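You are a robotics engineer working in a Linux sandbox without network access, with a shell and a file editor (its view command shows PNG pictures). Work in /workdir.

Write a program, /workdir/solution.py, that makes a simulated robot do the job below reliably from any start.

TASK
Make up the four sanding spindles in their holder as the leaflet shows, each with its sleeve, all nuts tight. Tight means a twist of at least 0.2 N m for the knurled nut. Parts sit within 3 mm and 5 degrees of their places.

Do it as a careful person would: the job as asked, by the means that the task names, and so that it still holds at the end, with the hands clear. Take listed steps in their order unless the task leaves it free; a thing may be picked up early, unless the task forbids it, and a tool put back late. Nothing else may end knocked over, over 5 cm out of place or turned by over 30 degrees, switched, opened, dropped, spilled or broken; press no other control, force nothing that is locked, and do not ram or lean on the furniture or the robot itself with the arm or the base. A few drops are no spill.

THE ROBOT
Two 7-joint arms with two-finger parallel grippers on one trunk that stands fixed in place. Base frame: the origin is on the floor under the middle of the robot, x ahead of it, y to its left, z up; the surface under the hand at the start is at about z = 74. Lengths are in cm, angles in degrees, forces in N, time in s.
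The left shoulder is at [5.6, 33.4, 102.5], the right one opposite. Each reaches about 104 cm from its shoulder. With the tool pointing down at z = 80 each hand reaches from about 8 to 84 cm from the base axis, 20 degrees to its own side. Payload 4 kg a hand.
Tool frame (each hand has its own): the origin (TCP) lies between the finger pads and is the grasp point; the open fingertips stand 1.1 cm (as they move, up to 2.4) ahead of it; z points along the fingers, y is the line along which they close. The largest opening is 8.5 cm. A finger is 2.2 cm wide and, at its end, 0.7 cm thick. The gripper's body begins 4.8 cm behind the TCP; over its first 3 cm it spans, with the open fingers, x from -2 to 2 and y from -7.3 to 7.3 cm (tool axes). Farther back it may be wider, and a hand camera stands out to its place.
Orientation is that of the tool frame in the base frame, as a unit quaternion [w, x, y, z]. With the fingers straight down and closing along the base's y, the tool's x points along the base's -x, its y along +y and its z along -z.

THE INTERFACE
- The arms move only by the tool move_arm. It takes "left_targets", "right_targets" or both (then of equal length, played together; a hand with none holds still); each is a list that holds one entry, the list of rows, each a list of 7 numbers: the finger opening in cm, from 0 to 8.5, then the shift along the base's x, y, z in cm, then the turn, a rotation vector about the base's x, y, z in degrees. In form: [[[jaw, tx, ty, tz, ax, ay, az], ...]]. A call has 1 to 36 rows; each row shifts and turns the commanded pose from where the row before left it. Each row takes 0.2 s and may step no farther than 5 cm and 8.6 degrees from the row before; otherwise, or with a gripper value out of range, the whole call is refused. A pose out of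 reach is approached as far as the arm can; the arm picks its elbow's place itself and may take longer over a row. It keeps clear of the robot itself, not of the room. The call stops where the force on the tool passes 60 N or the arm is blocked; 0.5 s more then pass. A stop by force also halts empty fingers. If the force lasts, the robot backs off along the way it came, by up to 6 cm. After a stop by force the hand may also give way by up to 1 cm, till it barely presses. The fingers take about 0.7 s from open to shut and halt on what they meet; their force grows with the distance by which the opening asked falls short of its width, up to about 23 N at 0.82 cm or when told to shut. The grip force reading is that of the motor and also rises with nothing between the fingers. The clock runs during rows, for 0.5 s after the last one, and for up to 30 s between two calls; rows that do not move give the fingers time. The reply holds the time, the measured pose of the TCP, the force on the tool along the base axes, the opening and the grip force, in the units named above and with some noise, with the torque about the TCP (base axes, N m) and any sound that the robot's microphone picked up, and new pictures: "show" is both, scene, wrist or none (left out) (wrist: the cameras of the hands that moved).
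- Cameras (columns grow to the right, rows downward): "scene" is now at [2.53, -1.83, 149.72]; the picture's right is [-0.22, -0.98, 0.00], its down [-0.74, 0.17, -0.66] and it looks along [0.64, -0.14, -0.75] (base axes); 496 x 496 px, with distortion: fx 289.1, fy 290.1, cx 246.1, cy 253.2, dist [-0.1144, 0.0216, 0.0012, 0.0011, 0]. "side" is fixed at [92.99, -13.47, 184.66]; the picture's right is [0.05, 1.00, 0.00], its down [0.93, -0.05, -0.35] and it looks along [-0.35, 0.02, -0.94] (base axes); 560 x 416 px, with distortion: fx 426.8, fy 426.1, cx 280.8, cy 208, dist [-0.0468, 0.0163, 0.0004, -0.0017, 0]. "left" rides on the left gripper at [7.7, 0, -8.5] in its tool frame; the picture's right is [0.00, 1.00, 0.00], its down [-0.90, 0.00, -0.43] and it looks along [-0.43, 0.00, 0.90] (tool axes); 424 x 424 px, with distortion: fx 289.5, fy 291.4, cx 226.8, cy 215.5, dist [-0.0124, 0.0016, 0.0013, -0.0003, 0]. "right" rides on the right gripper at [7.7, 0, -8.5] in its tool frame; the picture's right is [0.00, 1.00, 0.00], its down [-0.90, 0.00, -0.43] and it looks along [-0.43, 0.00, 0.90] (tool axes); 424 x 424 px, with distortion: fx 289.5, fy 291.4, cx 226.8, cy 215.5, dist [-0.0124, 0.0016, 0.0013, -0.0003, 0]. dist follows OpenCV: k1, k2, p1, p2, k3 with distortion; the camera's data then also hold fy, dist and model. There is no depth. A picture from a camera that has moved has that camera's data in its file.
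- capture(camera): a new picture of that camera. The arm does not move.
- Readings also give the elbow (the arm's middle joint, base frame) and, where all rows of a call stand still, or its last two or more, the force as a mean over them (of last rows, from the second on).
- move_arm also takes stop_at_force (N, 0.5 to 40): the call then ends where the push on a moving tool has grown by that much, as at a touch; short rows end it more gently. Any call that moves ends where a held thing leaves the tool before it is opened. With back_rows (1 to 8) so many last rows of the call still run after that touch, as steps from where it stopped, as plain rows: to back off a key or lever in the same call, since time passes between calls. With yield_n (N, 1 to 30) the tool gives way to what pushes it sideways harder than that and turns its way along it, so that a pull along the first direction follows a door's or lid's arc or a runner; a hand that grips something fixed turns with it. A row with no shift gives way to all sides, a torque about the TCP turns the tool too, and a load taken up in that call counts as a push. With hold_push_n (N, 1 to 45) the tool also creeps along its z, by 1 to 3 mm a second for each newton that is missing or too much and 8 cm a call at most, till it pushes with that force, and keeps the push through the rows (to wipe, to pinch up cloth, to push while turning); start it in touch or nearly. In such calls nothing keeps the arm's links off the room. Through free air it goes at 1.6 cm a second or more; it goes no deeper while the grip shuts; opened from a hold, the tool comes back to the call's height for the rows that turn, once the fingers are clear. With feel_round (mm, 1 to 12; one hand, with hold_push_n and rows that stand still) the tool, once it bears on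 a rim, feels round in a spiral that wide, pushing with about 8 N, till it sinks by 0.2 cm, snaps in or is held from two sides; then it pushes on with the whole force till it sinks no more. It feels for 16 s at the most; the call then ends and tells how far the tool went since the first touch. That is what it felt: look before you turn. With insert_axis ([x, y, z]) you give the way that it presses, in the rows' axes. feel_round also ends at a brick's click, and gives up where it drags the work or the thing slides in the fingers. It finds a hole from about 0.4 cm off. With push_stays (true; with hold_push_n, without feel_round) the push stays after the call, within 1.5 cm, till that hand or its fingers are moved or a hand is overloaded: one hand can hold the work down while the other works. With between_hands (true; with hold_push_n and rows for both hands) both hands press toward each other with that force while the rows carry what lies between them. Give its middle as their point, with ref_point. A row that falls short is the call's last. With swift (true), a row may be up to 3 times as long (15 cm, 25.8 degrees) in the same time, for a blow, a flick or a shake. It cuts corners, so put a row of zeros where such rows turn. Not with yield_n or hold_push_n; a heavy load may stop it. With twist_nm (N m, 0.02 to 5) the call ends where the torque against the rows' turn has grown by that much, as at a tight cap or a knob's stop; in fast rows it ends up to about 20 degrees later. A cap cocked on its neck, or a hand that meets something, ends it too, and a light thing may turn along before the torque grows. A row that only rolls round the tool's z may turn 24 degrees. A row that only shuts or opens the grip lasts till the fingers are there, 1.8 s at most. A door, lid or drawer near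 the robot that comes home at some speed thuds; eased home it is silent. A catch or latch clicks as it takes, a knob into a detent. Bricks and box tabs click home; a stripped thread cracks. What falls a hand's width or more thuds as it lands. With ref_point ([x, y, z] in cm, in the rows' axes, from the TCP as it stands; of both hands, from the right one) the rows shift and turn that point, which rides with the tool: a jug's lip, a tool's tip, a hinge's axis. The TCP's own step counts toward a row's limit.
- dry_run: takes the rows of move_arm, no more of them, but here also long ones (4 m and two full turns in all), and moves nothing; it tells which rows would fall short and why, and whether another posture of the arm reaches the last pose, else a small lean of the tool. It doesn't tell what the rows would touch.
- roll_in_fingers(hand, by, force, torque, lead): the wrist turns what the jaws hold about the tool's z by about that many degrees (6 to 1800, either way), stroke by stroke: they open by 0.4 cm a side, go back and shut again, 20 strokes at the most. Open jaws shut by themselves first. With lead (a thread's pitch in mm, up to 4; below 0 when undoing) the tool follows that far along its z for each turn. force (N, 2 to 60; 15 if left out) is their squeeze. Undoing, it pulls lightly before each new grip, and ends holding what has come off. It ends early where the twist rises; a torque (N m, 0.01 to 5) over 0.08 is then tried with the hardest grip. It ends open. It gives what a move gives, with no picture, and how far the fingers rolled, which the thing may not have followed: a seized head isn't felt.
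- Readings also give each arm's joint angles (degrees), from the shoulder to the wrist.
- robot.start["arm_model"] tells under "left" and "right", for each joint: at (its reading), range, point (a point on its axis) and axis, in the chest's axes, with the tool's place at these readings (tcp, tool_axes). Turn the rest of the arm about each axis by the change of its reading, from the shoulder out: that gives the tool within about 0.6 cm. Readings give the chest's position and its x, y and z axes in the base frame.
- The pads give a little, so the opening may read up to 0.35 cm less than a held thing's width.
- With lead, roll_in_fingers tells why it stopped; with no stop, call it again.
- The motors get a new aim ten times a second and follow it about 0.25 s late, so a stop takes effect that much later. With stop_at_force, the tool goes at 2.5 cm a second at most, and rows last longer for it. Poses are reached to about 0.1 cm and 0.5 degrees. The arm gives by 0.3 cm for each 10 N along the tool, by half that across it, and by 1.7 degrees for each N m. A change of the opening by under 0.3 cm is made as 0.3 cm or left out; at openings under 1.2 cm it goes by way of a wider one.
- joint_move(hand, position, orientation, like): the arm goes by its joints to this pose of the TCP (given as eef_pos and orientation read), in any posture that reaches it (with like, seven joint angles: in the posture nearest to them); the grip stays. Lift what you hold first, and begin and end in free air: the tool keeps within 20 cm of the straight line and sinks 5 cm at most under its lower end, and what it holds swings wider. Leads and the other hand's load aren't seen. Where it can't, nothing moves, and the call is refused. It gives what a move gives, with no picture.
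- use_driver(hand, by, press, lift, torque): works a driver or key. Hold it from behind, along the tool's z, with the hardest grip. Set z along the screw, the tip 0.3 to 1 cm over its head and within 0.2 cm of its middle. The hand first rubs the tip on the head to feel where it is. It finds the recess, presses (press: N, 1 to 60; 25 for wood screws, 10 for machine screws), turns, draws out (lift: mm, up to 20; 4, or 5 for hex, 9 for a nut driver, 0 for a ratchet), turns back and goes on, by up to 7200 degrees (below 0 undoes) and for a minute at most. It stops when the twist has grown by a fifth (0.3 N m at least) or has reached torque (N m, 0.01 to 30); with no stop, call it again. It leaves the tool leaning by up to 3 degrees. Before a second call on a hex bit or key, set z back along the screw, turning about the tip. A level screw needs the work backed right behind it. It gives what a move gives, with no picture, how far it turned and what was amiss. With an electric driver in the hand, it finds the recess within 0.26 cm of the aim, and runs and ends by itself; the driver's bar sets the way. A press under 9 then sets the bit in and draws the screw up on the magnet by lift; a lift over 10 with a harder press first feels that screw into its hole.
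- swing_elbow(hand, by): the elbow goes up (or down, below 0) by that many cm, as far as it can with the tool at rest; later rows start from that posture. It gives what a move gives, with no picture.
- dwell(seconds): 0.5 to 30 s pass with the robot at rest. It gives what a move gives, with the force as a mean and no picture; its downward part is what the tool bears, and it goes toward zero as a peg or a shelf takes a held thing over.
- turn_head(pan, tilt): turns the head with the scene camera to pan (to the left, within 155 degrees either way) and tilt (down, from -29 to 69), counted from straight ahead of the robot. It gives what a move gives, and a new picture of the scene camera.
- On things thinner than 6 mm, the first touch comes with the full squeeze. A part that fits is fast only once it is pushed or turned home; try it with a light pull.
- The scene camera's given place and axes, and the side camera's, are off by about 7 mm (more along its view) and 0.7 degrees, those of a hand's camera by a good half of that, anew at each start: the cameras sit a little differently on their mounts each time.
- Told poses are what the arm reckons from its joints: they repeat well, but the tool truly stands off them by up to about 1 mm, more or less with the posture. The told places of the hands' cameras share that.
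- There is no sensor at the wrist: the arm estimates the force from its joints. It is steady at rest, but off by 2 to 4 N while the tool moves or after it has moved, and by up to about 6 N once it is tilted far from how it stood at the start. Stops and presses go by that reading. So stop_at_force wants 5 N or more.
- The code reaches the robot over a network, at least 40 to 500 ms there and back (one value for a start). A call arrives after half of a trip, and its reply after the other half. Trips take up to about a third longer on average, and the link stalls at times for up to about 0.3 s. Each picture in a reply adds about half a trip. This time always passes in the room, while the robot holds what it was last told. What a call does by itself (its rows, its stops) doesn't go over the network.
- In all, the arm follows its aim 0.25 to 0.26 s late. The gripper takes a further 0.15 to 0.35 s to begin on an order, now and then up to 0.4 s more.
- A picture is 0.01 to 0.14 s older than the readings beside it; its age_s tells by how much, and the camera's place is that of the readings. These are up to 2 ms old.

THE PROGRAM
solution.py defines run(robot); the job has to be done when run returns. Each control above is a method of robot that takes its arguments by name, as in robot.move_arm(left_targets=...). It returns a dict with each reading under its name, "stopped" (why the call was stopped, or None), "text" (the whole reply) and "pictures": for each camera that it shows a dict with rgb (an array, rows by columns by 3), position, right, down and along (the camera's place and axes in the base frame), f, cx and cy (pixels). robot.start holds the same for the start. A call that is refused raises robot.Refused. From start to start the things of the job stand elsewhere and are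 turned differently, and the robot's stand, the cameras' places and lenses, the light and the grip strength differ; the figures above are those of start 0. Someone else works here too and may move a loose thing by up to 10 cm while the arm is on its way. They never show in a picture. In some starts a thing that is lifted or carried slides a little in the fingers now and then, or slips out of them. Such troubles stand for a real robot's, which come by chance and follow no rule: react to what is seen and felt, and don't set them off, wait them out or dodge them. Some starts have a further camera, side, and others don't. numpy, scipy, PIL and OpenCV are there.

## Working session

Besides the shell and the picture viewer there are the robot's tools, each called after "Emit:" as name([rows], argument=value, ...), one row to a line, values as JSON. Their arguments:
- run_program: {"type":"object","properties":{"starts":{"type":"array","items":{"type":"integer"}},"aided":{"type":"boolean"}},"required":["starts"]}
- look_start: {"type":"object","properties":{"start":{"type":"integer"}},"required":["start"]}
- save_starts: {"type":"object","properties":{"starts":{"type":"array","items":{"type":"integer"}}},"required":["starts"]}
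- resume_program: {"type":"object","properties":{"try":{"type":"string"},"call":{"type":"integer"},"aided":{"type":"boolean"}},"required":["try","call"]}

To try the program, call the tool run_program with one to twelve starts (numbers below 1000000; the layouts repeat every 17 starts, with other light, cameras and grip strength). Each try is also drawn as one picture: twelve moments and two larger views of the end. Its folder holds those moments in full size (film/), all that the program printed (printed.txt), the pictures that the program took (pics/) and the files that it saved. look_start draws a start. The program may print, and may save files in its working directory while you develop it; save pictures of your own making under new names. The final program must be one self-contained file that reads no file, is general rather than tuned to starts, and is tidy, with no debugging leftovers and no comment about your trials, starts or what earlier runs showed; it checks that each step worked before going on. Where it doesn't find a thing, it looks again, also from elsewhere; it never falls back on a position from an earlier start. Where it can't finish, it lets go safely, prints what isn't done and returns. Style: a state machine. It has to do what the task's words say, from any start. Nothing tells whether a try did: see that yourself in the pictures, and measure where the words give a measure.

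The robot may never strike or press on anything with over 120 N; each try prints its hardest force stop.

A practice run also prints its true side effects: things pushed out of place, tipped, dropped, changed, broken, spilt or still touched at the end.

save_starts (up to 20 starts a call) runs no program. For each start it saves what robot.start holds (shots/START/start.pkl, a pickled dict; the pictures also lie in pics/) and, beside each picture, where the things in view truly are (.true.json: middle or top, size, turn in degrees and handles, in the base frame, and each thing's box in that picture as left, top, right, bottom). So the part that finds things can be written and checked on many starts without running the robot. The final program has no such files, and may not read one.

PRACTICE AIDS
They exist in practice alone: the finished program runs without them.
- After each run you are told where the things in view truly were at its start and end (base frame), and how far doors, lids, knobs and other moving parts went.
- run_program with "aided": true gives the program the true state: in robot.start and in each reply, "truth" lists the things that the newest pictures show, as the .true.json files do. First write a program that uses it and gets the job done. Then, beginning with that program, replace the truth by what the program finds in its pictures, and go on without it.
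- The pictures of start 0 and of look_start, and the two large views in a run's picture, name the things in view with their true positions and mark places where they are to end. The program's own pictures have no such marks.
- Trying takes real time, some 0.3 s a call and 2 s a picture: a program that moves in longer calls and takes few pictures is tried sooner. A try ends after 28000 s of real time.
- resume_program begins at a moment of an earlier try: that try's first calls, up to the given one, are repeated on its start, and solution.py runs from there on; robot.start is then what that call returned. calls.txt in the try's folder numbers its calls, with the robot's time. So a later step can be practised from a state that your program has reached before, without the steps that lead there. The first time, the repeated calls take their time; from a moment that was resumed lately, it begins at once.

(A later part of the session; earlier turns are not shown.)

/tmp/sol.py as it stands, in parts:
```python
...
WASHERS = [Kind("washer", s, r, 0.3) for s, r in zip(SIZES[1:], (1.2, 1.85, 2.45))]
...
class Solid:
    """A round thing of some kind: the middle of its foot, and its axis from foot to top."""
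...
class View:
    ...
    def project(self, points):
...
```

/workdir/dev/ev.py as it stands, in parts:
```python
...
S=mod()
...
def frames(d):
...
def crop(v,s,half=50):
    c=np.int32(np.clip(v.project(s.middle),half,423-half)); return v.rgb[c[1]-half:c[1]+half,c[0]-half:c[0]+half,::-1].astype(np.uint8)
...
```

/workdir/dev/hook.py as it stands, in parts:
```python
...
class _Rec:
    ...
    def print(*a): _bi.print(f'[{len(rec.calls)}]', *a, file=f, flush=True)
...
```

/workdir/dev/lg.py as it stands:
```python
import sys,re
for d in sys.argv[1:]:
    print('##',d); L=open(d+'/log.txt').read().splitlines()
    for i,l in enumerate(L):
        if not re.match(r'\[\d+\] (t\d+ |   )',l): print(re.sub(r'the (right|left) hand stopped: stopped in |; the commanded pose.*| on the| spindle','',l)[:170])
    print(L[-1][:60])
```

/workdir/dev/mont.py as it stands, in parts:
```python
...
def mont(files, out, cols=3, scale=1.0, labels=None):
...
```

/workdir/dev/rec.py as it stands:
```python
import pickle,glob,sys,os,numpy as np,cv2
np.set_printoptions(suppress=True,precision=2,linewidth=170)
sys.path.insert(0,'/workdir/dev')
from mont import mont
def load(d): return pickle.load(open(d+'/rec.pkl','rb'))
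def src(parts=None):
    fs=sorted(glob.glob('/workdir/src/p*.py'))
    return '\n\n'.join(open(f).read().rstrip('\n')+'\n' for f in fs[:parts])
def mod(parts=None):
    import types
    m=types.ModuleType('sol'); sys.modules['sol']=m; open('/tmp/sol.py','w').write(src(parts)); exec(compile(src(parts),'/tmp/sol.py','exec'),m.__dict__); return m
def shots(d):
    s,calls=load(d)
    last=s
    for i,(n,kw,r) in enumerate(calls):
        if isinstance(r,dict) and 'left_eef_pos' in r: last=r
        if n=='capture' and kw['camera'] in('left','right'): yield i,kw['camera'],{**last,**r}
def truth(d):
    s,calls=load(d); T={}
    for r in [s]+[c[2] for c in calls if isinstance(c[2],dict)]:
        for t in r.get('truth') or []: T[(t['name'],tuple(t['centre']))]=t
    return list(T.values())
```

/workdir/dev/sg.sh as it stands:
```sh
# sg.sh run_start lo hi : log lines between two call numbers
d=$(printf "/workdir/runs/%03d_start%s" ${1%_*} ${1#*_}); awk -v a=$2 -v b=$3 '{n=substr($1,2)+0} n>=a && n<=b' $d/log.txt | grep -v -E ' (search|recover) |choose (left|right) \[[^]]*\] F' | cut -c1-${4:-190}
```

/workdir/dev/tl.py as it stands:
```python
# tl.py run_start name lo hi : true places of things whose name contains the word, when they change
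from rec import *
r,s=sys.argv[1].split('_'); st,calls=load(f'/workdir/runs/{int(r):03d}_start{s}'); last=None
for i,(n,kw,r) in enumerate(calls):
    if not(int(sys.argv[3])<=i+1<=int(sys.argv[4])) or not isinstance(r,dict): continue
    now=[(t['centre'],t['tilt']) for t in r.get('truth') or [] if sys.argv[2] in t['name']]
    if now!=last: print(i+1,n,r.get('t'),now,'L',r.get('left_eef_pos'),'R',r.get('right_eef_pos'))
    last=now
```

Emit:
run_program(starts=[62,63,64,65,66,67,74,75,76,77,78,69], aided=true)

```text
start 62: the program ran to its end; ended at 1872 s after 868 calls; force stops 0; side effects: none; picture: runs/025_start62/film.png
truly, at the start (base frame, cm): thin sanding sleeve middle [48.6, 25.0, 76.5], turned 68.0 degrees; small sanding sleeve middle [47.8, -60.8, 76.5], turned 136.0 degrees; small rubber drum middle [50.2, -22.7, 76.5], turned 90.0 degrees; small washer middle [63.8, 13.0, 76.3], turned -114.0 degrees; medium sanding sleeve middle [73.3, -32.5, 76.5], turned 70.0 degrees; medium rubber drum middle [41.4, -57.9, 76.5], turned -97.0 degrees; medium washer middle [61.4, 7.7, 76.3], turned -114.0 degrees; large sanding sleeve middle [75.9, -45.9, 76.5], turned 71.0 degrees; large rubber drum middle [54.6, -52.8, 76.5], turned -2.0 degrees; large washer middle [66.3, 18.7, 76.3], turned -114.0 degrees; knurled nut middle [52.5, -29.2, 74.7], turned 19.0 degrees; knurled nut middle [43.6, -26.1, 74.7], turned 16.0 degrees; knurled nut middle [44.7, -3.6, 74.7], turned -128.0 degrees; knurled nut middle [39.5, 10.0, 74.7], turned -14.0 degrees; washer stand middle [62.9, 11.0, 75.4], turned -114.0 degrees
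truly, at the end (base frame, cm): thin sanding sleeve middle [62.8, -12.0, 79.7], turned 90.0 degrees; small sanding sleeve middle [62.8, -19.0, 79.7], turned -116.0 degrees; small rubber drum middle [62.8, -19.0, 79.7], turned 151.0 degrees; small washer middle [62.8, -19.0, 82.3], turned -50.0 degrees; medium sanding sleeve middle [62.8, -26.9, 79.7], turned 124.0 degrees; medium rubber drum middle [62.8, -26.9, 79.7], turned 10.0 degrees; medium washer middle [62.8, -26.9, 82.3], turned -78.0 degrees; large sanding sleeve middle [62.8, -35.8, 79.7], turned 141.0 degrees; large rubber drum middle [62.8, -35.8, 79.7], turned 95.0 degrees; large washer middle [62.9, -35.7, 82.3], turned -81.0 degrees; knurled nut middle [62.8, -27.0, 83.2], turned 19.0 degrees; knurled nut middle [62.8, -19.0, 83.2], turned 40.0 degrees; knurled nut middle [62.8, -12.0, 83.0], turned -124.0 degrees; knurled nut middle [62.8, -35.8, 83.2], turned 3.0 degrees; washer stand middle [62.9, 11.0, 75.4], turned -114.0 degrees

start 63: the program ran to its end; ended at 2163 s after 895 calls; force stops 0; side effects: none; picture: runs/025_start63/film.png
truly, at the start (base frame, cm): thin sanding sleeve middle [73.1, 1.4, 76.5], turned -75.0 degrees; small sanding sleeve middle [57.5, -75.0, 76.5], turned -177.0 degrees; small rubber drum middle [69.8, -65.2, 76.5], turned -78.0 degrees; small washer middle [66.0, 10.3, 76.3], turned -89.0 degrees; medium sanding sleeve middle [72.7, -44.6, 76.5], turned 94.0 degrees; medium rubber drum middle [48.6, -46.5, 76.5], turned 134.0 degrees; medium washer middle [66.1, 4.5, 76.3], turned -89.0 degrees; large sanding sleeve middle [73.2, -25.0, 76.5], turned -177.0 degrees; large rubber drum middle [58.3, -58.7, 76.5], turned 97.0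 degrees; large washer middle [65.9, 16.6, 76.3], turned -89.0 degrees; knurled nut middle [60.4, 8.2, 74.7], turned -179.0 degrees; knurled nut middle [74.2, -5.8, 74.7], turned 97.0 degrees; knurled nut middle [38.8, -9.7, 74.7], turned -172.0 degrees; knurled nut middle [52.2, -13.8, 74.7], turned -101.0 degrees; washer stand middle [66.0, 8.1, 75.4], turned -89.0 degrees
truly, at the end (base frame, cm): thin sanding sleeve middle [62.8, -17.0, 79.7], turned -25.0 degrees; small sanding sleeve middle [62.8, -24.0, 79.7], turned -63.0 degrees; small rubber drum middle [62.8, -24.0, 79.7], turned 15.0 degrees; small washer middle [62.8, -23.9, 82.3], turned -62.0 degrees; medium sanding sleeve middle [62.8, -32.0, 79.7], turned 179.0 degrees; medium rubber drum middle [62.8, -32.0, 79.7], turned -135.0 degrees; medium washer middle [62.8, -31.9, 82.3], turned -41.0 degrees; large sanding sleeve middle [62.9, -40.8, 79.7], turned -50.0 degrees; large rubber drum middle [62.8, -40.8, 79.7], turned -163.0 degrees; large washer middle [62.8, -40.8, 82.3], turned -48.0 degrees; knurled nut middle [62.8, -32.0, 83.2], turned -132.0 degrees; knurled nut middle [62.8, -40.8, 83.2], turned 117.0 degrees; knurled nut middle [62.8, -17.0, 83.0], turned -134.0 degrees; knurled nut middle [62.8, -24.0, 83.2], turned -78.0 degrees; washer stand middle [66.0, 8.1, 75.4], turned -89.0 degrees

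start 64: the program ran to its end; ended at 2192 s after 973 calls; force stops 0; side effects: none; picture: runs/025_start64/film.png
truly, at the start (base frame, cm): thin sanding sleeve middle [62.0, -11.2, 76.5], turned 58.0 degrees; small sanding sleeve middle [30.2, -22.8, 76.5], turned -160.0 degrees; small rubber drum middle [70.6, -36.4, 76.5], turned 91.0 degrees; small washer middle [46.0, 17.4, 76.3], turned -97.0 degrees; medium sanding sleeve middle [57.8, -49.5, 76.5], turned -10.0 degrees; medium rubber drum middle [42.8, -47.0, 76.5], turned 3.0 degrees; medium washer middle [45.3, 11.7, 76.3], turned -97.0 degrees; large sanding sleeve middle [67.3, -28.7, 76.5], turned 138.0 degrees; large rubber drum middle [59.0, -66.1, 76.5], turned 104.0 degrees; large washer middle [46.7, 23.7, 76.3], turned -97.0 degrees; knurled nut middle [63.2, 12.7, 74.7], turned -112.0 degrees; knurled nut middle [46.9, -20.7, 74.7], turned 43.0 degrees; knurled nut middle [35.0, 16.8, 74.7], turned 89.0 degrees; knurled nut middle [66.5, 34.2, 74.7], turned 158.0 degrees; washer stand middle [45.8, 15.2, 75.4], turned -97.0 degrees
truly, at the end (base frame, cm): thin sanding sleeve middle [52.8, -2.0, 79.7], turned 110.0 degrees; small sanding sleeve middle [52.8, -9.0, 79.7], turned -91.0 degrees; small rubber drum middle [52.8, -9.0, 79.7], turned 169.0 degrees; small washer middle [52.8, -8.9, 82.3], turned -65.0 degrees; medium sanding sleeve middle [52.8, -17.0, 79.7], turned 82.0 degrees; medium rubber drum middle [52.8, -17.0, 79.7], turned 99.0 degrees; medium washer middle [52.8, -16.9, 82.3], turned -62.0 degrees; large sanding sleeve middle [52.8, -25.7, 79.7], turned -151.0 degrees; large rubber drum middle [52.8, -25.8, 79.7], turned -150.0 degrees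; large washer middle [52.8, -25.7, 82.3], turned -78.0 degrees; knurled nut middle [52.8, -2.0, 82.9], turned 153.0 degrees; knurled nut middle [52.8, -9.0, 83.2], turned 87.0 degrees; knurled nut middle [52.8, -17.0, 83.2], turned 165.0 degrees; knurled nut middle [52.8, -25.8, 83.2], turned 112.0 degrees; washer stand middle [45.8, 15.2, 75.4], turned -97.0 degrees

start 65: the program ran to its end; ended at 2148 s after 940 calls; force stops 0; side effects: none; picture: runs/025_start65/film.png
truly, at the start (base frame, cm): thin sanding sleeve middle [66.4, -9.8, 76.5], turned -59.0 degrees; small sanding sleeve middle [59.9, -42.0, 76.5], turned -17.0 degrees; small rubber drum middle [84.5, -45.4, 76.5], turned -117.0 degrees; small washer middle [65.0, 14.7, 76.3], turned -97.0 degrees; medium sanding sleeve middle [69.3, -28.4, 76.5], turned 151.0 degrees; medium rubber drum middle [48.0, -44.8, 76.5], turned 154.0 degrees; medium washer middle [64.4, 9.0, 76.3], turned -97.0 degrees; large sanding sleeve middle [45.5, -33.7, 76.5], turned 114.0 degrees; large rubber drum middle [34.5, -44.0, 76.5], turned -155.0 degrees; large washer middle [65.8, 21.0, 76.3], turned -97.0 degrees; knurled nut middle [45.1, -20.7, 74.7], turned 121.0 degrees; knurled nut middle [71.1, -18.7, 74.7], turned -114.0 degrees; knurled nut middle [50.1, -5.9, 74.7], turned -96.0 degrees; knurled nut middle [44.9, 19.1, 74.7], turned -107.0 degrees; washer stand middle [64.8, 12.5, 75.4], turned -97.0 degrees
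truly, at the end (base frame, cm): thin sanding sleeve middle [57.8, -7.0, 79.7], turned -6.0 degrees; small sanding sleeve middle [57.8, -14.0, 79.7], turned 67.0 degrees; small rubber drum middle [57.8, -14.0, 79.7], turned -46.0 degrees; small washer middle [57.8, -13.9, 82.3], turned -59.0 degrees; medium sanding sleeve middle [57.8, -22.0, 79.7], turned -169.0 degrees; medium rubber drum middle [57.8, -22.0, 79.7], turned -119.0 degrees; medium washer middle [57.8, -22.0, 82.3], turned -72.0 degrees; large sanding sleeve middle [57.8, -30.8, 79.7], turned -170.0 degrees; large rubber drum middle [57.8, -30.8, 79.7], turned -145.0 degrees; large washer middle [57.8, -30.7, 82.3], turned -80.0 degrees; knurled nut middle [57.8, -7.0, 83.0], turned 142.0 degrees; knurled nut middle [57.8, -14.0, 83.2], turned 140.0 degrees; knurled nut middle [57.8, -22.0, 83.2], turned 145.0 degrees; knurled nut middle [57.8, -30.8, 83.2], turned -124.0 degrees; washer stand middle [64.7, 12.5, 75.4], turned -97.0 degrees

start 66: the program ran to its end; ended at 2131 s after 957 calls; force stops 0; side effects: none; picture: runs/025_start66/film.png
truly, at the start (base frame, cm): thin sanding sleeve middle [54.1, 34.3, 76.5], turned -118.0 degrees; small sanding sleeve middle [37.1, -23.8, 76.5], turned -9.0 degrees; small rubber drum middle [44.1, -5.2, 76.5], turned 130.0 degrees; small washer middle [73.2, 28.0, 76.3], turned -120.0 degrees; medium sanding sleeve middle [69.6, -24.2, 76.5], turned -171.0 degrees; medium rubber drum middle [52.4, -28.6, 76.5], turned -30.0 degrees; medium washer middle [70.3, 23.0, 76.3], turned -120.0 degrees; large sanding sleeve middle [73.5, -58.1, 76.5], turned -60.0 degrees; large rubber drum middle [49.4, -43.8, 76.5], turned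 89.0 degrees; large washer middle [76.3, 33.5, 76.3], turned -120.0 degrees; knurled nut middle [47.3, 0.5, 74.7], turned 80.0 degrees; knurled nut middle [50.1, 22.3, 74.7], turned 115.0 degrees; knurled nut middle [58.6, 29.8, 74.7], turned -114.0 degrees; knurled nut middle [34.0, -3.7, 74.7], turned 76.0 degrees
truly, at the end (base frame, cm): thin sanding sleeve middle [57.8, 3.0, 79.7], turned -142.0 degrees; small sanding sleeve middle [57.8, -4.0, 79.7], turned 49.0 degrees; small rubber drum middle [57.8, -4.0, 79.7], turned 163.0 degrees; small washer middle [57.8, -3.9, 82.3], turned -142.0 degrees; medium sanding sleeve middle [57.8, -12.0, 79.7], turned -103.0 degrees; medium rubber drum middle [57.8, -12.0, 79.7], turned 33.0 degrees; medium washer middle [57.8, -12.0, 82.3], turned -103.0 degrees; large sanding sleeve middle [57.8, -20.8, 79.7], turned 19.0 degrees; large rubber drum middle [57.8, -20.8, 79.7], turned 176.0 degrees; large washer middle [57.8, -20.8, 82.3], turned -135.0 degrees; knurled nut middle [57.8, -4.0, 83.2], turned 69.0 degrees; knurled nut middle [57.8, -12.0, 83.2], turned 95.0 degrees; knurled nut middle [57.8, -20.8, 83.2], turned -151.0 degrees; knurled nut middle [57.8, 3.0, 82.9], turned -19.0 degrees; washer stand middle [72.1, 26.1, 75.4], turned -120.0 degrees

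start 67: the program ran to its end; ended at 1735 s after 834 calls; force stops 0; side effects: none; picture: runs/025_start67/film.png
truly, at the start (base frame, cm): thin sanding sleeve middle [60.0, 15.5, 76.5], turned 20.0 degrees; small sanding sleeve middle [70.2, -53.4, 76.5], turned -5.0 degrees; small rubber drum middle [46.1, -66.5, 76.5], turned 170.0 degrees; small washer middle [71.2, 13.6, 76.3], turned -81.0 degrees; medium sanding sleeve middle [79.1, -49.6, 76.5], turned 86.0 degrees; medium rubber drum middle [59.5, -51.4, 76.5], turned -95.0 degrees; medium washer middle [72.1, 7.9, 76.3], turned -81.0 degrees; large sanding sleeve middle [70.3, -42.0, 76.5], turned -18.0 degrees; large rubber drum middle [46.4, -34.1, 76.5], turned 82.0 degrees; large washer middle [70.2, 19.8, 76.3], turned -81.0 degrees; knurled nut middle [51.1, -0.7, 74.7], turned 63.0 degrees; knurled nut middle [56.3, -12.4, 74.7], turned -157.0 degrees; knurled nut middle [51.8, -23.5, 74.7], turned 159.0 degrees; knurled nut middle [73.4, -4.6, 74.7], turned -117.0 degrees; washer stand middle [71.5, 11.4, 75.4], turned -81.0 degrees
truly, at the end (base frame, cm): thin sanding sleeve middle [62.8, -12.0, 79.7], turned 52.0 degrees; small sanding sleeve middle [62.8, -19.0, 79.7], turned 87.0 degrees; small rubber drum middle [62.8, -19.0, 79.7], turned -80.0 degrees; small washer middle [62.8, -18.9, 82.3], turned -51.0 degrees; medium sanding sleeve middle [62.9, -27.0, 79.7], turned 155.0 degrees; medium rubber drum middle [62.8, -27.0, 79.7], turned -4.0 degrees; medium washer middle [62.9, -26.9, 82.3], turned -37.0 degrees; large sanding sleeve middle [62.9, -35.9, 79.7], turned 94.0 degrees; large rubber drum middle [62.8, -35.8, 79.7], turned 158.0 degrees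; large washer middle [59.9, -33.5, 79.0], turned -70.0 degrees; knurled nut middle [62.8, -12.0, 82.9], turned -15.0 degrees; knurled nut middle [62.8, -27.0, 83.2], turned 78.0 degrees; knurled nut middle [62.8, -19.0, 83.2], turned 158.0 degrees; knurled nut middle [73.4, -4.6, 74.7], turned -117.0 degrees

start 74: the program ran to its end; ended at 1927 s after 874 calls; force stops 0; side effects: none; picture: runs/025_start74/film.png
truly, at the start (base frame, cm): thin sanding sleeve middle [59.3, -1.0, 76.5], turned 144.0 degrees; small sanding sleeve middle [49.8, -39.2, 76.5], turned -177.0 degrees; small rubber drum middle [71.1, -61.8, 76.5], turned 110.0 degrees; small washer middle [59.9, 16.8, 76.3], turned -63.0 degrees; medium sanding sleeve middle [70.8, -15.7, 76.5], turned -25.0 degrees; medium rubber drum middle [50.1, -25.2, 76.5], turned -42.0 degrees; medium washer middle [62.5, 11.6, 76.3], turned -63.0 degrees; large sanding sleeve middle [59.2, -47.5, 76.5], turned -119.0 degrees; large rubber drum middle [80.8, -34.6, 76.5], turned 105.0 degrees; large washer middle [57.0, 22.4, 76.3], turned -63.0 degrees; knurled nut middle [51.1, -12.7, 74.7], turned -155.0 degrees; knurled nut middle [48.9, -5.2, 74.7], turned -27.0 degrees; knurled nut middle [36.5, -0.2, 74.7], turned -180.0 degrees; knurled nut middle [77.1, 25.8, 74.7], turned -160.0 degrees; washer stand middle [60.9, 14.8, 75.4], turned -63.0 degrees
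truly, at the end (base frame, cm): thin sanding sleeve middle [62.8, -7.0, 79.7], turned 148.0 degrees; small sanding sleeve middle [62.8, -14.0, 79.7], turned -95.0 degrees; small rubber drum middle [62.8, -14.0, 79.7], turned -163.0 degrees; small washer middle [62.8, -14.0, 82.3], turned -23.0 degrees; medium sanding sleeve middle [62.8, -22.0, 79.7], turned 55.0 degrees; medium rubber drum middle [62.8, -22.0, 79.7], turned 20.0 degrees; medium washer middle [62.8, -21.9, 82.3], turned -20.0 degrees; large sanding sleeve middle [62.8, -30.8, 79.7], turned -30.0 degrees; large rubber drum middle [62.8, -30.8, 79.7], turned 167.0 degrees; large washer middle [62.8, -30.7, 82.3], turned -30.0 degrees; knurled nut middle [62.8, -14.0, 83.2], turned -152.0 degrees; knurled nut middle [62.8, -7.0, 83.0], turned -30.0 degrees; knurled nut middle [62.8, -22.0, 83.2], turned 170.0 degrees; knurled nut middle [62.8, -30.8, 83.2], turned -175.0 degrees; washer stand middle [60.8, 14.9, 75.4], turned -63.0 degrees

start 75: the program ran to its end; ended at 2248 s after 936 calls; force stops 0; side effects: none; picture: runs/025_start75/film.png
truly, at the start (base frame, cm): thin sanding sleeve middle [53.8, -20.5, 76.5], turned 160.0 degrees; small sanding sleeve middle [42.1, -33.9, 76.5], turned -92.0 degrees; small rubber drum middle [53.4, -47.0, 76.5], turned -136.0 degrees; small washer middle [66.0, 10.1, 76.3], turned -93.0 degrees; medium sanding sleeve middle [51.2, -61.3, 76.5], turned -33.0 degrees; medium rubber drum middle [57.1, -72.2, 76.5], turned 152.0 degrees; medium washer middle [65.8, 4.3, 76.3], turned -93.0 degrees; large sanding sleeve middle [71.6, -20.0, 76.5], turned 163.0 degrees; large rubber drum middle [75.6, -46.7, 76.5], turned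 171.0 degrees; large washer middle [66.3, 16.4, 76.3], turned -93.0 degrees; knurled nut middle [76.1, -10.9, 74.7], turned 91.0 degrees; knurled nut middle [50.8, 10.9, 74.7], turned 58.0 degrees; knurled nut middle [72.7, 6.2, 74.7], turned -160.0 degrees; knurled nut middle [76.5, -2.8, 74.7], turned -114.0 degrees; washer stand middle [65.9, 7.9, 75.4], turned -93.0 degrees
truly, at the end (base frame, cm): thin sanding sleeve middle [62.8, -12.0, 79.7], turned -143.0 degrees; small sanding sleeve middle [62.8, -18.9, 79.7], turned -15.0 degrees; small rubber drum middle [62.8, -19.0, 79.7], turned -45.0 degrees; small washer middle [62.8, -18.9, 82.3], turned -48.0 degrees; medium sanding sleeve middle [62.8, -27.0, 79.7], turned 74.0 degrees; medium rubber drum middle [62.8, -27.0, 79.7], turned -99.0 degrees; medium washer middle [62.9, -26.9, 82.3], turned -51.0 degrees; large sanding sleeve middle [62.8, -35.8, 79.7], turned -134.0 degrees; large rubber drum middle [62.8, -35.8, 79.7], turned -117.0 degrees; large washer middle [62.8, -35.7, 82.3], turned -55.0 degrees; knurled nut middle [62.8, -19.0, 83.2], turned 113.0 degrees; knurled nut middle [62.8, -12.0, 82.9], turned -6.0 degrees; knurled nut middle [62.8, -27.0, 83.2], turned -155.0 degrees; knurled nut middle [62.8, -35.8, 83.2], turned -100.0 degrees; washer stand middle [65.9, 7.9, 75.4], turned -93.0 degrees

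start 76: the program ran to its end; ended at 2069 s after 886 calls; force stops 0; side effects: none; picture: runs/025_start76/film.png
truly, at the start (base frame, cm): thin sanding sleeve middle [56.1, -1.5, 76.5], turned 122.0 degrees; small sanding sleeve middle [76.5, -60.2, 76.5], turned 130.0 degrees; small rubber drum middle [73.7, -21.4, 76.5], turned 14.0 degrees; small washer middle [74.5, 9.3, 76.3], turned -98.0 degrees; medium sanding sleeve middle [38.1, -53.8, 76.5], turned 33.0 degrees; medium rubber drum middle [62.2, -48.0, 76.5], turned -38.0 degrees; medium washer middle [73.8, 3.6, 76.3], turned -98.0 degrees; large sanding sleeve middle [72.7, -35.1, 76.5], turned 81.0 degrees; large rubber drum middle [67.5, -72.3, 76.5], turned 89.0 degrees; large washer middle [75.4, 15.6, 76.3], turned -98.0 degrees; knurled nut middle [47.4, -21.9, 74.7], turned -107.0 degrees; knurled nut middle [43.7, -13.2, 74.7], turned -39.0 degrees; knurled nut middle [57.4, 20.1, 74.7], turned -83.0 degrees; knurled nut middle [52.5, -11.9, 74.7], turned -91.0 degrees
truly, at the end (base frame, cm): thin sanding sleeve middle [62.8, -12.0, 79.7], turned 160.0 degrees; small sanding sleeve middle [62.8, -19.0, 79.7], turned -139.0 degrees; small rubber drum middle [62.8, -19.0, 79.7], turned 71.0 degrees; small washer middle [62.8, -18.9, 82.3], turned -38.0 degrees; medium sanding sleeve middle [62.8, -27.0, 79.7], turned 140.0 degrees; medium rubber drum middle [62.8, -27.0, 79.7], turned 50.0 degrees; medium washer middle [62.8, -26.9, 82.3], turned -49.0 degrees; large sanding sleeve middle [62.8, -35.8, 79.7], turned 158.0 degrees; large rubber drum middle [62.8, -35.8, 79.7], turned 180.0 degrees; large washer middle [62.8, -35.7, 82.3], turned -58.0 degrees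; knurled nut middle [62.8, -27.0, 83.2], turned -97.0 degrees; knurled nut middle [62.8, -12.0, 82.9], turned -120.0 degrees; knurled nut middle [62.8, -35.8, 83.2], turned -140.0 degrees; knurled nut middle [62.8, -19.0, 83.2], turned -90.0 degrees

start 77: the program ran to its end; ended at 2161 s after 891 calls; force stops 0; side effects: none; picture: runs/025_start77/film.png
truly, at the start (base frame, cm): thin sanding sleeve middle [76.2, 0.6, 76.5], turned 128.0 degrees; small sanding sleeve middle [36.9, -67.8, 76.5], turned 74.0 degrees; small rubber drum middle [67.1, -48.3, 76.5], turned 144.0 degrees; small washer middle [57.4, 7.9, 76.3], turned -112.0 degrees; medium sanding sleeve middle [75.4, -63.5, 76.5], turned 162.0 degrees; medium rubber drum middle [51.9, -57.9, 76.5], turned -42.0 degrees; medium washer middle [55.3, 2.5, 76.3], turned -112.0 degrees; large sanding sleeve middle [50.8, -41.6, 76.5], turned 9.0 degrees; large rubber drum middle [42.3, -23.6, 76.5], turned 60.0 degrees; large washer middle [59.8, 13.7, 76.3], turned -112.0 degrees; knurled nut middle [72.0, 13.7, 74.7], turned 110.0 degrees; knurled nut middle [43.5, -2.6, 74.7], turned -115.0 degrees; knurled nut middle [65.9, -17.8, 74.7], turned 4.0 degrees; knurled nut middle [39.0, 11.8, 74.7], turned 111.0 degrees; washer stand middle [56.6, 5.8, 75.4], turned -112.0 degrees
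truly, at the end (base frame, cm): thin sanding sleeve middle [57.8, -17.0, 79.7], turned 143.0 degrees; small sanding sleeve middle [57.8, -24.0, 79.7], turned -165.0 degrees; small rubber drum middle [57.8, -24.0, 79.7], turned -122.0 degrees; small washer middle [57.9, -24.0, 82.3], turned -82.0 degrees; medium sanding sleeve middle [57.8, -32.0, 79.7], turned -104.0 degrees; medium rubber drum middle [57.8, -32.0, 79.7], turned 59.0 degrees; medium washer middle [57.8, -31.9, 82.3], turned -77.0 degrees; large sanding sleeve middle [57.9, -40.8, 79.7], turned 79.0 degrees; large rubber drum middle [57.8, -40.8, 79.7], turned 121.0 degrees; large washer middle [57.9, -40.8, 82.3], turned -72.0 degrees; knurled nut middle [57.8, -40.8, 83.2], turned 102.0 degrees; knurled nut middle [57.8, -17.0, 82.9], turned 153.0 degrees; knurled nut middle [57.8, -24.0, 83.2], turned 31.0 degrees; knurled nut middle [57.8, -32.0, 83.2], turned 121.0 degrees; washer stand middle [56.6, 5.8, 75.4], turned -112.0 degrees

start 78: the program ran to its end; ended at 1994 s after 884 calls; force stops 0; side effects: none; picture: runs/025_start78/film.png
truly, at the start (base frame, cm): thin sanding sleeve middle [78.5, 15.3, 76.5], turned 126.0 degrees; small sanding sleeve middle [52.4, -62.0, 76.5], turned 27.0 degrees; small rubber drum middle [76.7, -36.1, 76.5], turned -44.0 degrees; small washer middle [67.1, 14.1, 76.3], turned -95.0 degrees; medium sanding sleeve middle [71.8, -50.8, 76.5], turned 3.0 degrees; medium rubber drum middle [69.2, -37.9, 76.5], turned 123.0 degrees; medium washer middle [66.6, 8.3, 76.3], turned -95.0 degrees; large sanding sleeve middle [58.7, -52.3, 76.5], turned -68.0 degrees; large rubber drum middle [57.4, -78.2, 76.5], turned 39.0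 degrees; large washer middle [67.7, 20.4, 76.3], turned -95.0 degrees; knurled nut middle [56.9, -0.7, 74.7], turned 90.0 degrees; knurled nut middle [46.1, -6.9, 74.7], turned 136.0 degrees; knurled nut middle [48.5, -12.8, 74.7], turned -94.0 degrees; knurled nut middle [75.2, -2.7, 74.7], turned -168.0 degrees; washer stand middle [66.9, 11.9, 75.4], turned -95.0 degrees
truly, at the end (base frame, cm): thin sanding sleeve middle [62.8, -12.0, 79.7], turned 154.0 degrees; small sanding sleeve middle [62.8, -19.0, 79.7], turned 145.0 degrees; small rubber drum middle [62.8, -19.0, 79.7], turned 27.0 degrees; small washer middle [62.8, -19.0, 82.3], turned -44.0 degrees; medium sanding sleeve middle [62.8, -27.0, 79.7], turned 94.0 degrees; medium rubber drum middle [62.8, -27.0, 79.7], turned -151.0 degrees; medium washer middle [62.8, -27.0, 82.3], turned -49.0 degrees; large sanding sleeve middle [62.8, -35.8, 79.7], turned 27.0 degrees; large rubber drum middle [62.8, -35.8, 79.7], turned 157.0 degrees; large washer middle [62.8, -35.7, 82.3], turned -62.0 degrees; knurled nut middle [62.8, -12.0, 82.9], turned 19.0 degrees; knurled nut middle [62.8, -27.0, 83.2], turned 147.0 degrees; knurled nut middle [62.8, -19.0, 83.2], turned -85.0 degrees; knurled nut middle [62.8, -35.8, 83.2], turned -154.0 degrees; washer stand middle [66.9, 11.9, 75.4], turned -95.0 degrees

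start 69: the program ran to its end; ended at 2291 s after 1039 calls; force stops 0; side effects: none; picture: runs/025_start69/film.png
truly, at the start (base frame, cm): thin sanding sleeve middle [53.6, 11.1, 76.5], turned -68.0 degrees; small sanding sleeve middle [76.4, -41.5, 76.5], turned 86.0 degrees; small rubber drum middle [69.5, -45.4, 76.5], turned -106.0 degrees; small washer middle [70.1, 16.4, 76.3], turned -98.0 degrees; medium sanding sleeve middle [56.9, -25.4, 76.5], turned 158.0 degrees; medium rubber drum middle [78.2, -29.9, 76.5], turned 169.0 degrees; medium washer middle [69.3, 10.7, 76.3], turned -98.0 degrees; large sanding sleeve middle [67.3, -56.5, 76.5], turned 113.0 degrees; large rubber drum middle [84.3, -65.7, 76.5], turned -112.0 degrees; large washer middle [71.0, 22.7, 76.3], turned -98.0 degrees; knurled nut middle [76.1, -6.4, 74.7], turned 69.0 degrees; knurled nut middle [74.6, -23.6, 74.7], turned 52.0 degrees; knurled nut middle [46.9, 5.5, 74.7], turned 125.0 degrees; knurled nut middle [86.1, 9.2, 74.7], turned -105.0 degrees; washer stand middle [69.8, 14.3, 75.4], turned -98.0 degrees
truly, at the end (base frame, cm): thin sanding sleeve middle [67.8, -7.0, 79.7], turned -21.0 degrees; small sanding sleeve middle [67.8, -14.0, 79.7], turned 162.0 degrees; small rubber drum middle [67.8, -14.0, 79.7], turned -24.0 degrees; small washer middle [67.8, -14.0, 82.3], turned -38.0 degrees; medium sanding sleeve middle [67.8, -22.0, 79.7], turned -137.0 degrees; medium rubber drum middle [67.8, -22.0, 79.7], turned -126.0 degrees; medium washer middle [67.8, -21.9, 82.3], turned -65.0 degrees; large sanding sleeve middle [67.8, -30.8, 79.7], turned -150.0 degrees; large rubber drum middle [67.8, -30.8, 79.7], turned 58.0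 degrees; large washer middle [67.8, -30.7, 82.3], turned -66.0 degrees; knurled nut middle [67.8, -22.0, 83.2], turned 113.0 degrees; knurled nut middle [67.8, -7.0, 82.9], turned 27.0 degrees; knurled nut middle [67.8, -14.0, 83.2], turned 148.0 degrees; knurled nut middle [67.8, -30.8, 83.2], turned -108.0 degrees; washer stand middle [69.7, 14.2, 75.4], turned -98.0 degrees
```

```bash
cd /workdir; python3 dev/lg.py runs/025* | cut -c1-170
```

```text
## runs/025_start62
[867] All fours are made up; twists felt at the nuts: 0.52, 0.44, 0.53, 0.46 N m.
[868] t1872 finish right [ 32.96 -56.11 101.94] F[0.6, -0.8,
## runs/025_start63
[302] small washer small: row 7 (left hand): the held thing left the tool
[325] small washer small: row 7 (right hand): the held thing left the tool
[894] All fours are made up; twists felt at the nuts: 0.39, 0.37, 0.33, 0.48 N m.
[895] t2163 finish right [ 32.91 -56.   102.02] F[0.7, -1.0,
## runs/025_start64
[573] nut small: the part does not sit in the fingers as it should
[972] All fours are made up; twists felt at the nuts: 0.32, 0.35, 0.38, 0.35 N m.
[973] t2192 finish right [ 32.99 -55.97 101.93] F[-0.9, -0.5
## runs/025_start65
[939] All fours are made up; twists felt at the nuts: 0.46, 0.45, 0.43, 0.44 N m.
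[940] t2148 finish right [ 32.97 -55.9  102.03] F[2.1, -1.0,
## runs/025_start66
[104] medium drum medium: the part is not as it was seen
[955] All fours are made up; twists felt at the nuts: 0.57, 0.61, 0.61, 0.62 N m.
[957] t2131 finish right [ 32.99 -56.06 101.96] F[-0.1, 0.4,
## runs/025_start67
[236] medium sleeve medium: row 7 (right hand): the held thing left the tool
[437] large washer large: row 10 (right hand): the held thing left the tool
[494] large washer large: found no such part within reach
[832] Not done: large washer large; nut large
[834] t1735 finish right [ 33.05 -56.08 102.01] F[-0.9, -0.5
## runs/025_start69
[1037] All fours are made up; twists felt at the nuts: 0.43, 0.47, 0.38, 0.40 N m.
[1039] t2291 finish right [ 32.88 -55.98 101.99] F[-0.2, 0.5
## runs/025_start74
[873] All fours are made up; twists felt at the nuts: 0.53, 0.47, 0.55, 0.48 N m.
[874] t1927 finish right [ 32.96 -55.97 102.03] F[-0.2, 0.4,
## runs/025_start75
[278] small washer small: the part is not as it was seen
[424] nut thin: row 5 (left hand): the held thing left the tool
[702] nut medium: row 3 (left hand): the held thing left the tool
[935] All fours are made up; twists felt at the nuts: 0.36, 0.50, 0.41, 0.38 N m.
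[936] t2248 finish right [ 32.87 -55.96 101.92] F[-0.5, -0.3
## runs/025_start76
[740] nut large: the part is not as it was seen
[744] nut large: the part is not as it was seen
[885] All fours are made up; twists felt at the nuts: 0.64, 0.52, 0.66, 0.69 N m.
[886] t2069 finish right [ 33.04 -56.1  102.02] F[1.2, 1.2, 
## runs/025_start77
[297] large sleeve large: the part does not sit in the fingers as it should
[890] All fours are made up; twists felt at the nuts: 0.58, 0.56, 0.54, 0.51 N m.
[891] t2160 finish right [ 32.92 -56.04 102.02] F[-1.2, 0.4,
## runs/025_start78
[228] small sleeve small: the part is not as it was seen
[883] All fours are made up; twists felt at the nuts: 0.39, 0.46, 0.50, 0.45 N m.
[884] t1994 finish right [ 32.92 -56.01 101.93] F[1.1, 0.7, 
```

View /workdir/runs/025_start67/film.png

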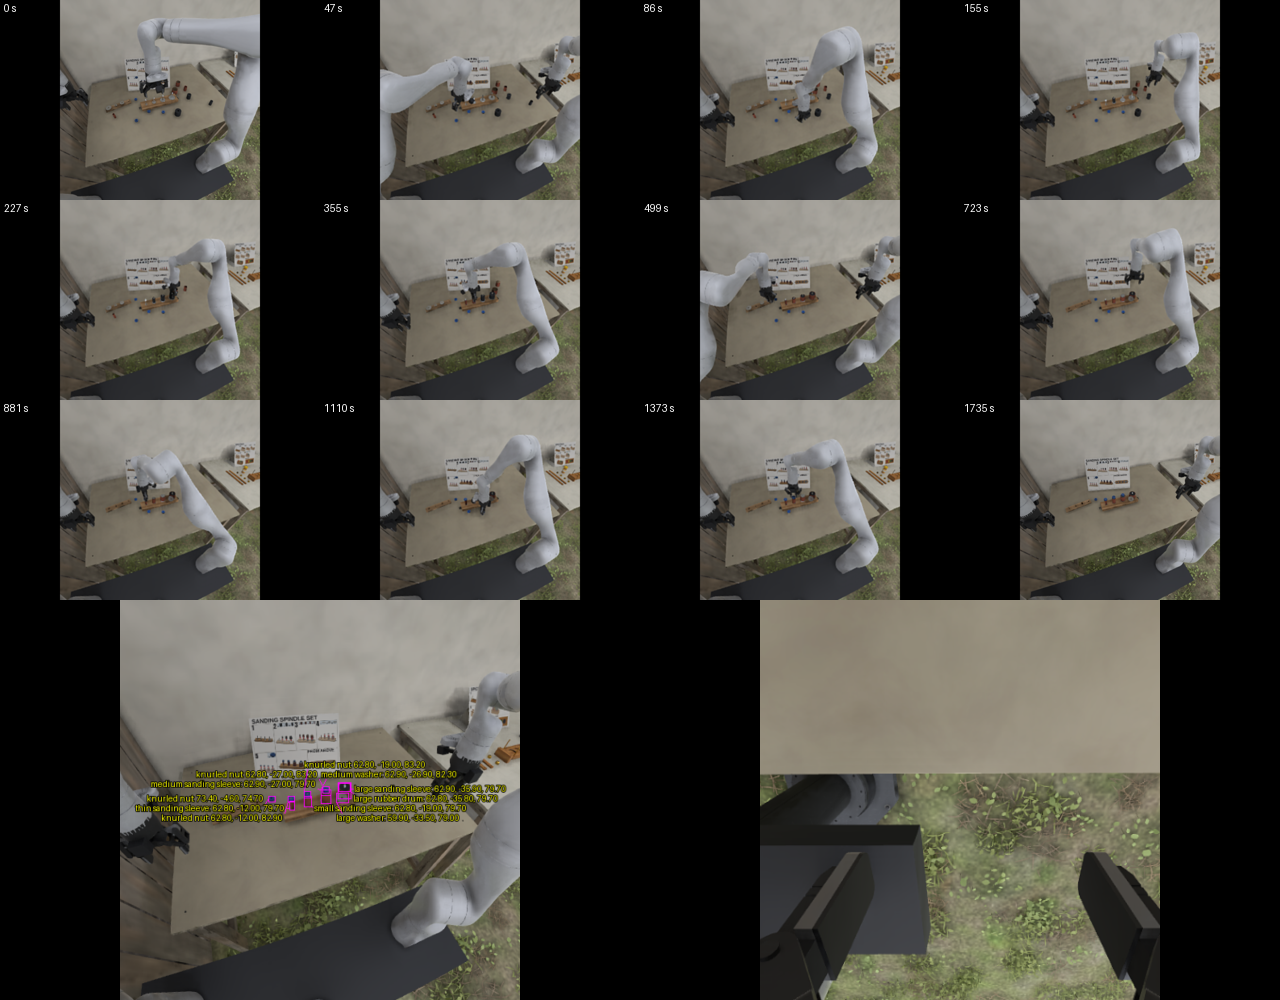

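```bash
cd /workdir; sh dev/sg.sh 25_67 425 500 | cut -c1-170 | head -40; python3 dev/tl.py 25_67 'large washer' 430 460 | cut -c1-200; cat dev/pz.py
```

```text
[426]    sees ['[ 41.32 -27.93  74.17] t0 y0 s1.00']
[428]    sees ['[ 41.25 -27.93  74.17] t0 y0 s1.00']
[428] t693 approach right [ 41.24 -27.94  78.63] F[0.7, 1.9, 1.7]
[435] t704 measure_held [ 41.28 -27.94  74.02] d[ 0.02  0.02 -0.  ] tilt 0.0 g-0.07 s0.92 v0.76 o4.75 gf30.5
[435] t704 grasp right [ 41.26 -27.94  76.17] F[0.4, -0.4, 2.8] foot 0.00
[437] large washer on the large spindle: the right hand stopped: stopped in row 10 (right hand): the held thing left the tool; the commanded pose is now the measured one
[441]    on spindle None
[443]    on spindle None
[445]    on spindle None
[445] t720 check right [ 62.86 -35.85  91.04] F[0.6, 1.3, 0.4]
[449]    sees []
[451]    sees []
[454]    sees []
[456]    sees []
[459]    sees []
[461]    sees []
[463]    sees []
[466]    sees []
[468]    sees []
[473]    sees []
[475]    sees []
[477]    sees []
[479]    sees []
[482]    sees []
[484]    sees []
[490]    sees []
[492]    sees []
[494]    sees []
[494] large washer on the large spindle: found no such part within reach
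[494] t793 next_step ===== nut on the thin spindle
[494] t793 choose right [51.05 -0.7  74.02] w165 l0 c0.0
[497]    sees ['[51.08 -0.76 74.77] t0 y0 s1.00', '[ 56.33 -12.45  74.77] t0 y0 s0.91']
[499]    sees ['[51.12 -0.7  74.77] t0 y0 s0.96']
[499] t803 approach right [51.01 -0.95 80.55] F[1.0, 1.5, 2.1]
430 move_arm 695.9 [([41.3, -27.9, 74.1], 0)] L [37.99, 24.97, 102.06] R [41.18, -27.9, 76.53]
434 move_arm 704.0 [([41.3, -27.9, 74.2], 0)] L [37.99, 24.98, 102.06] R [41.26, -27.94, 76.17]
436 move_arm 707.0 [([41.3, -27.8, 89.0], 0)] L [37.99, 24.97, 102.06] R [41.24, -27.9, 91.02]
437 move_arm 709.7 [([59.9, -33.6, 79.1], 69)] L [37.99, 24.97, 102.07] R [62.79, -35.92, 90.95]
438 move_arm 711.3 [([59.9, -33.5, 79.0], 69)] L [37.99, 24.97, 102.06] R [62.82, -35.91, 90.91]
# pz.py cols half scale run:call,... : crops around the tool's line of sight
from rec import *
C={};ims=[];lab=[];hf=int(sys.argv[2])
for a in sys.argv[4:]:
    d,ns=a.split(':'); r,s=d.split('_'); d=f'/workdir/runs/{int(r):03d}_start{s}'
    if d not in C: C[d]=list(shots(d))
    for n in ns.split(','):
        i,h,r=[x for x in C[d] if x[0]<int(n)][-1]; ims.append(np.array(r['pictures'][h]['rgb'])[212-hf:212+hf,226-hf:226+hf,::-1].copy()); lab.append(f'{s}:{i+1} {h[0]}')
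mont(ims,'/workdir/dev/m.png',int(sys.argv[1]),float(sys.argv[3]),lab)
```

```bash
cd /workdir/dev; cat > /tmp/t.py <<'EOF'
import sys; sys.path.insert(0,'/workdir/dev')
from ev import *
vs=[(v,sc) for v,sc in frames('/workdir/runs/025_start67') if 441<=v.i<=462]
ims=[]
for v,sc in vs:
    t=S.Solid(S.WASHERS[2],np.array([59.9,-33.5,78.9]))
    ims.append((cv2.resize(crop(v,t,60),None,fx=2.5,fy=2.5),str(v.i)))
    m=(v.pale*255).astype(np.uint8); c=np.int32(np.clip(v.project(t.middle),60,423-60)); m=m[c[1]-60:c[1]+60,c[0]-60:c[0]+60]
    ims.append((cv2.resize(np.dstack([m]*3),None,fx=2.5,fy=2.5),str(v.i)))
    print(v.i,v.eye.round(1))
mont([i[0] for i in ims],'/workdir/dev/m.png',4,1,[i[1] for i in ims])
EOF
python3 /tmp/t.py | cut -c1-420
```

```text
441 [ 62.8 -28.6  98.8]
443 [ 70.  -36.7  98.7]
445 [ 67.6 -30.4  98.8]
449 [ 64.7 -41.4 104.9]
451 [ 68.5 -36.1 104.9]
454 [ 64.9 -30.6 104.9]
456 [ 50.6 -11.9 116.2]
459 [ 52.8 -36.  115.4]
461 [ 50.8 -59.9 116.2]
```

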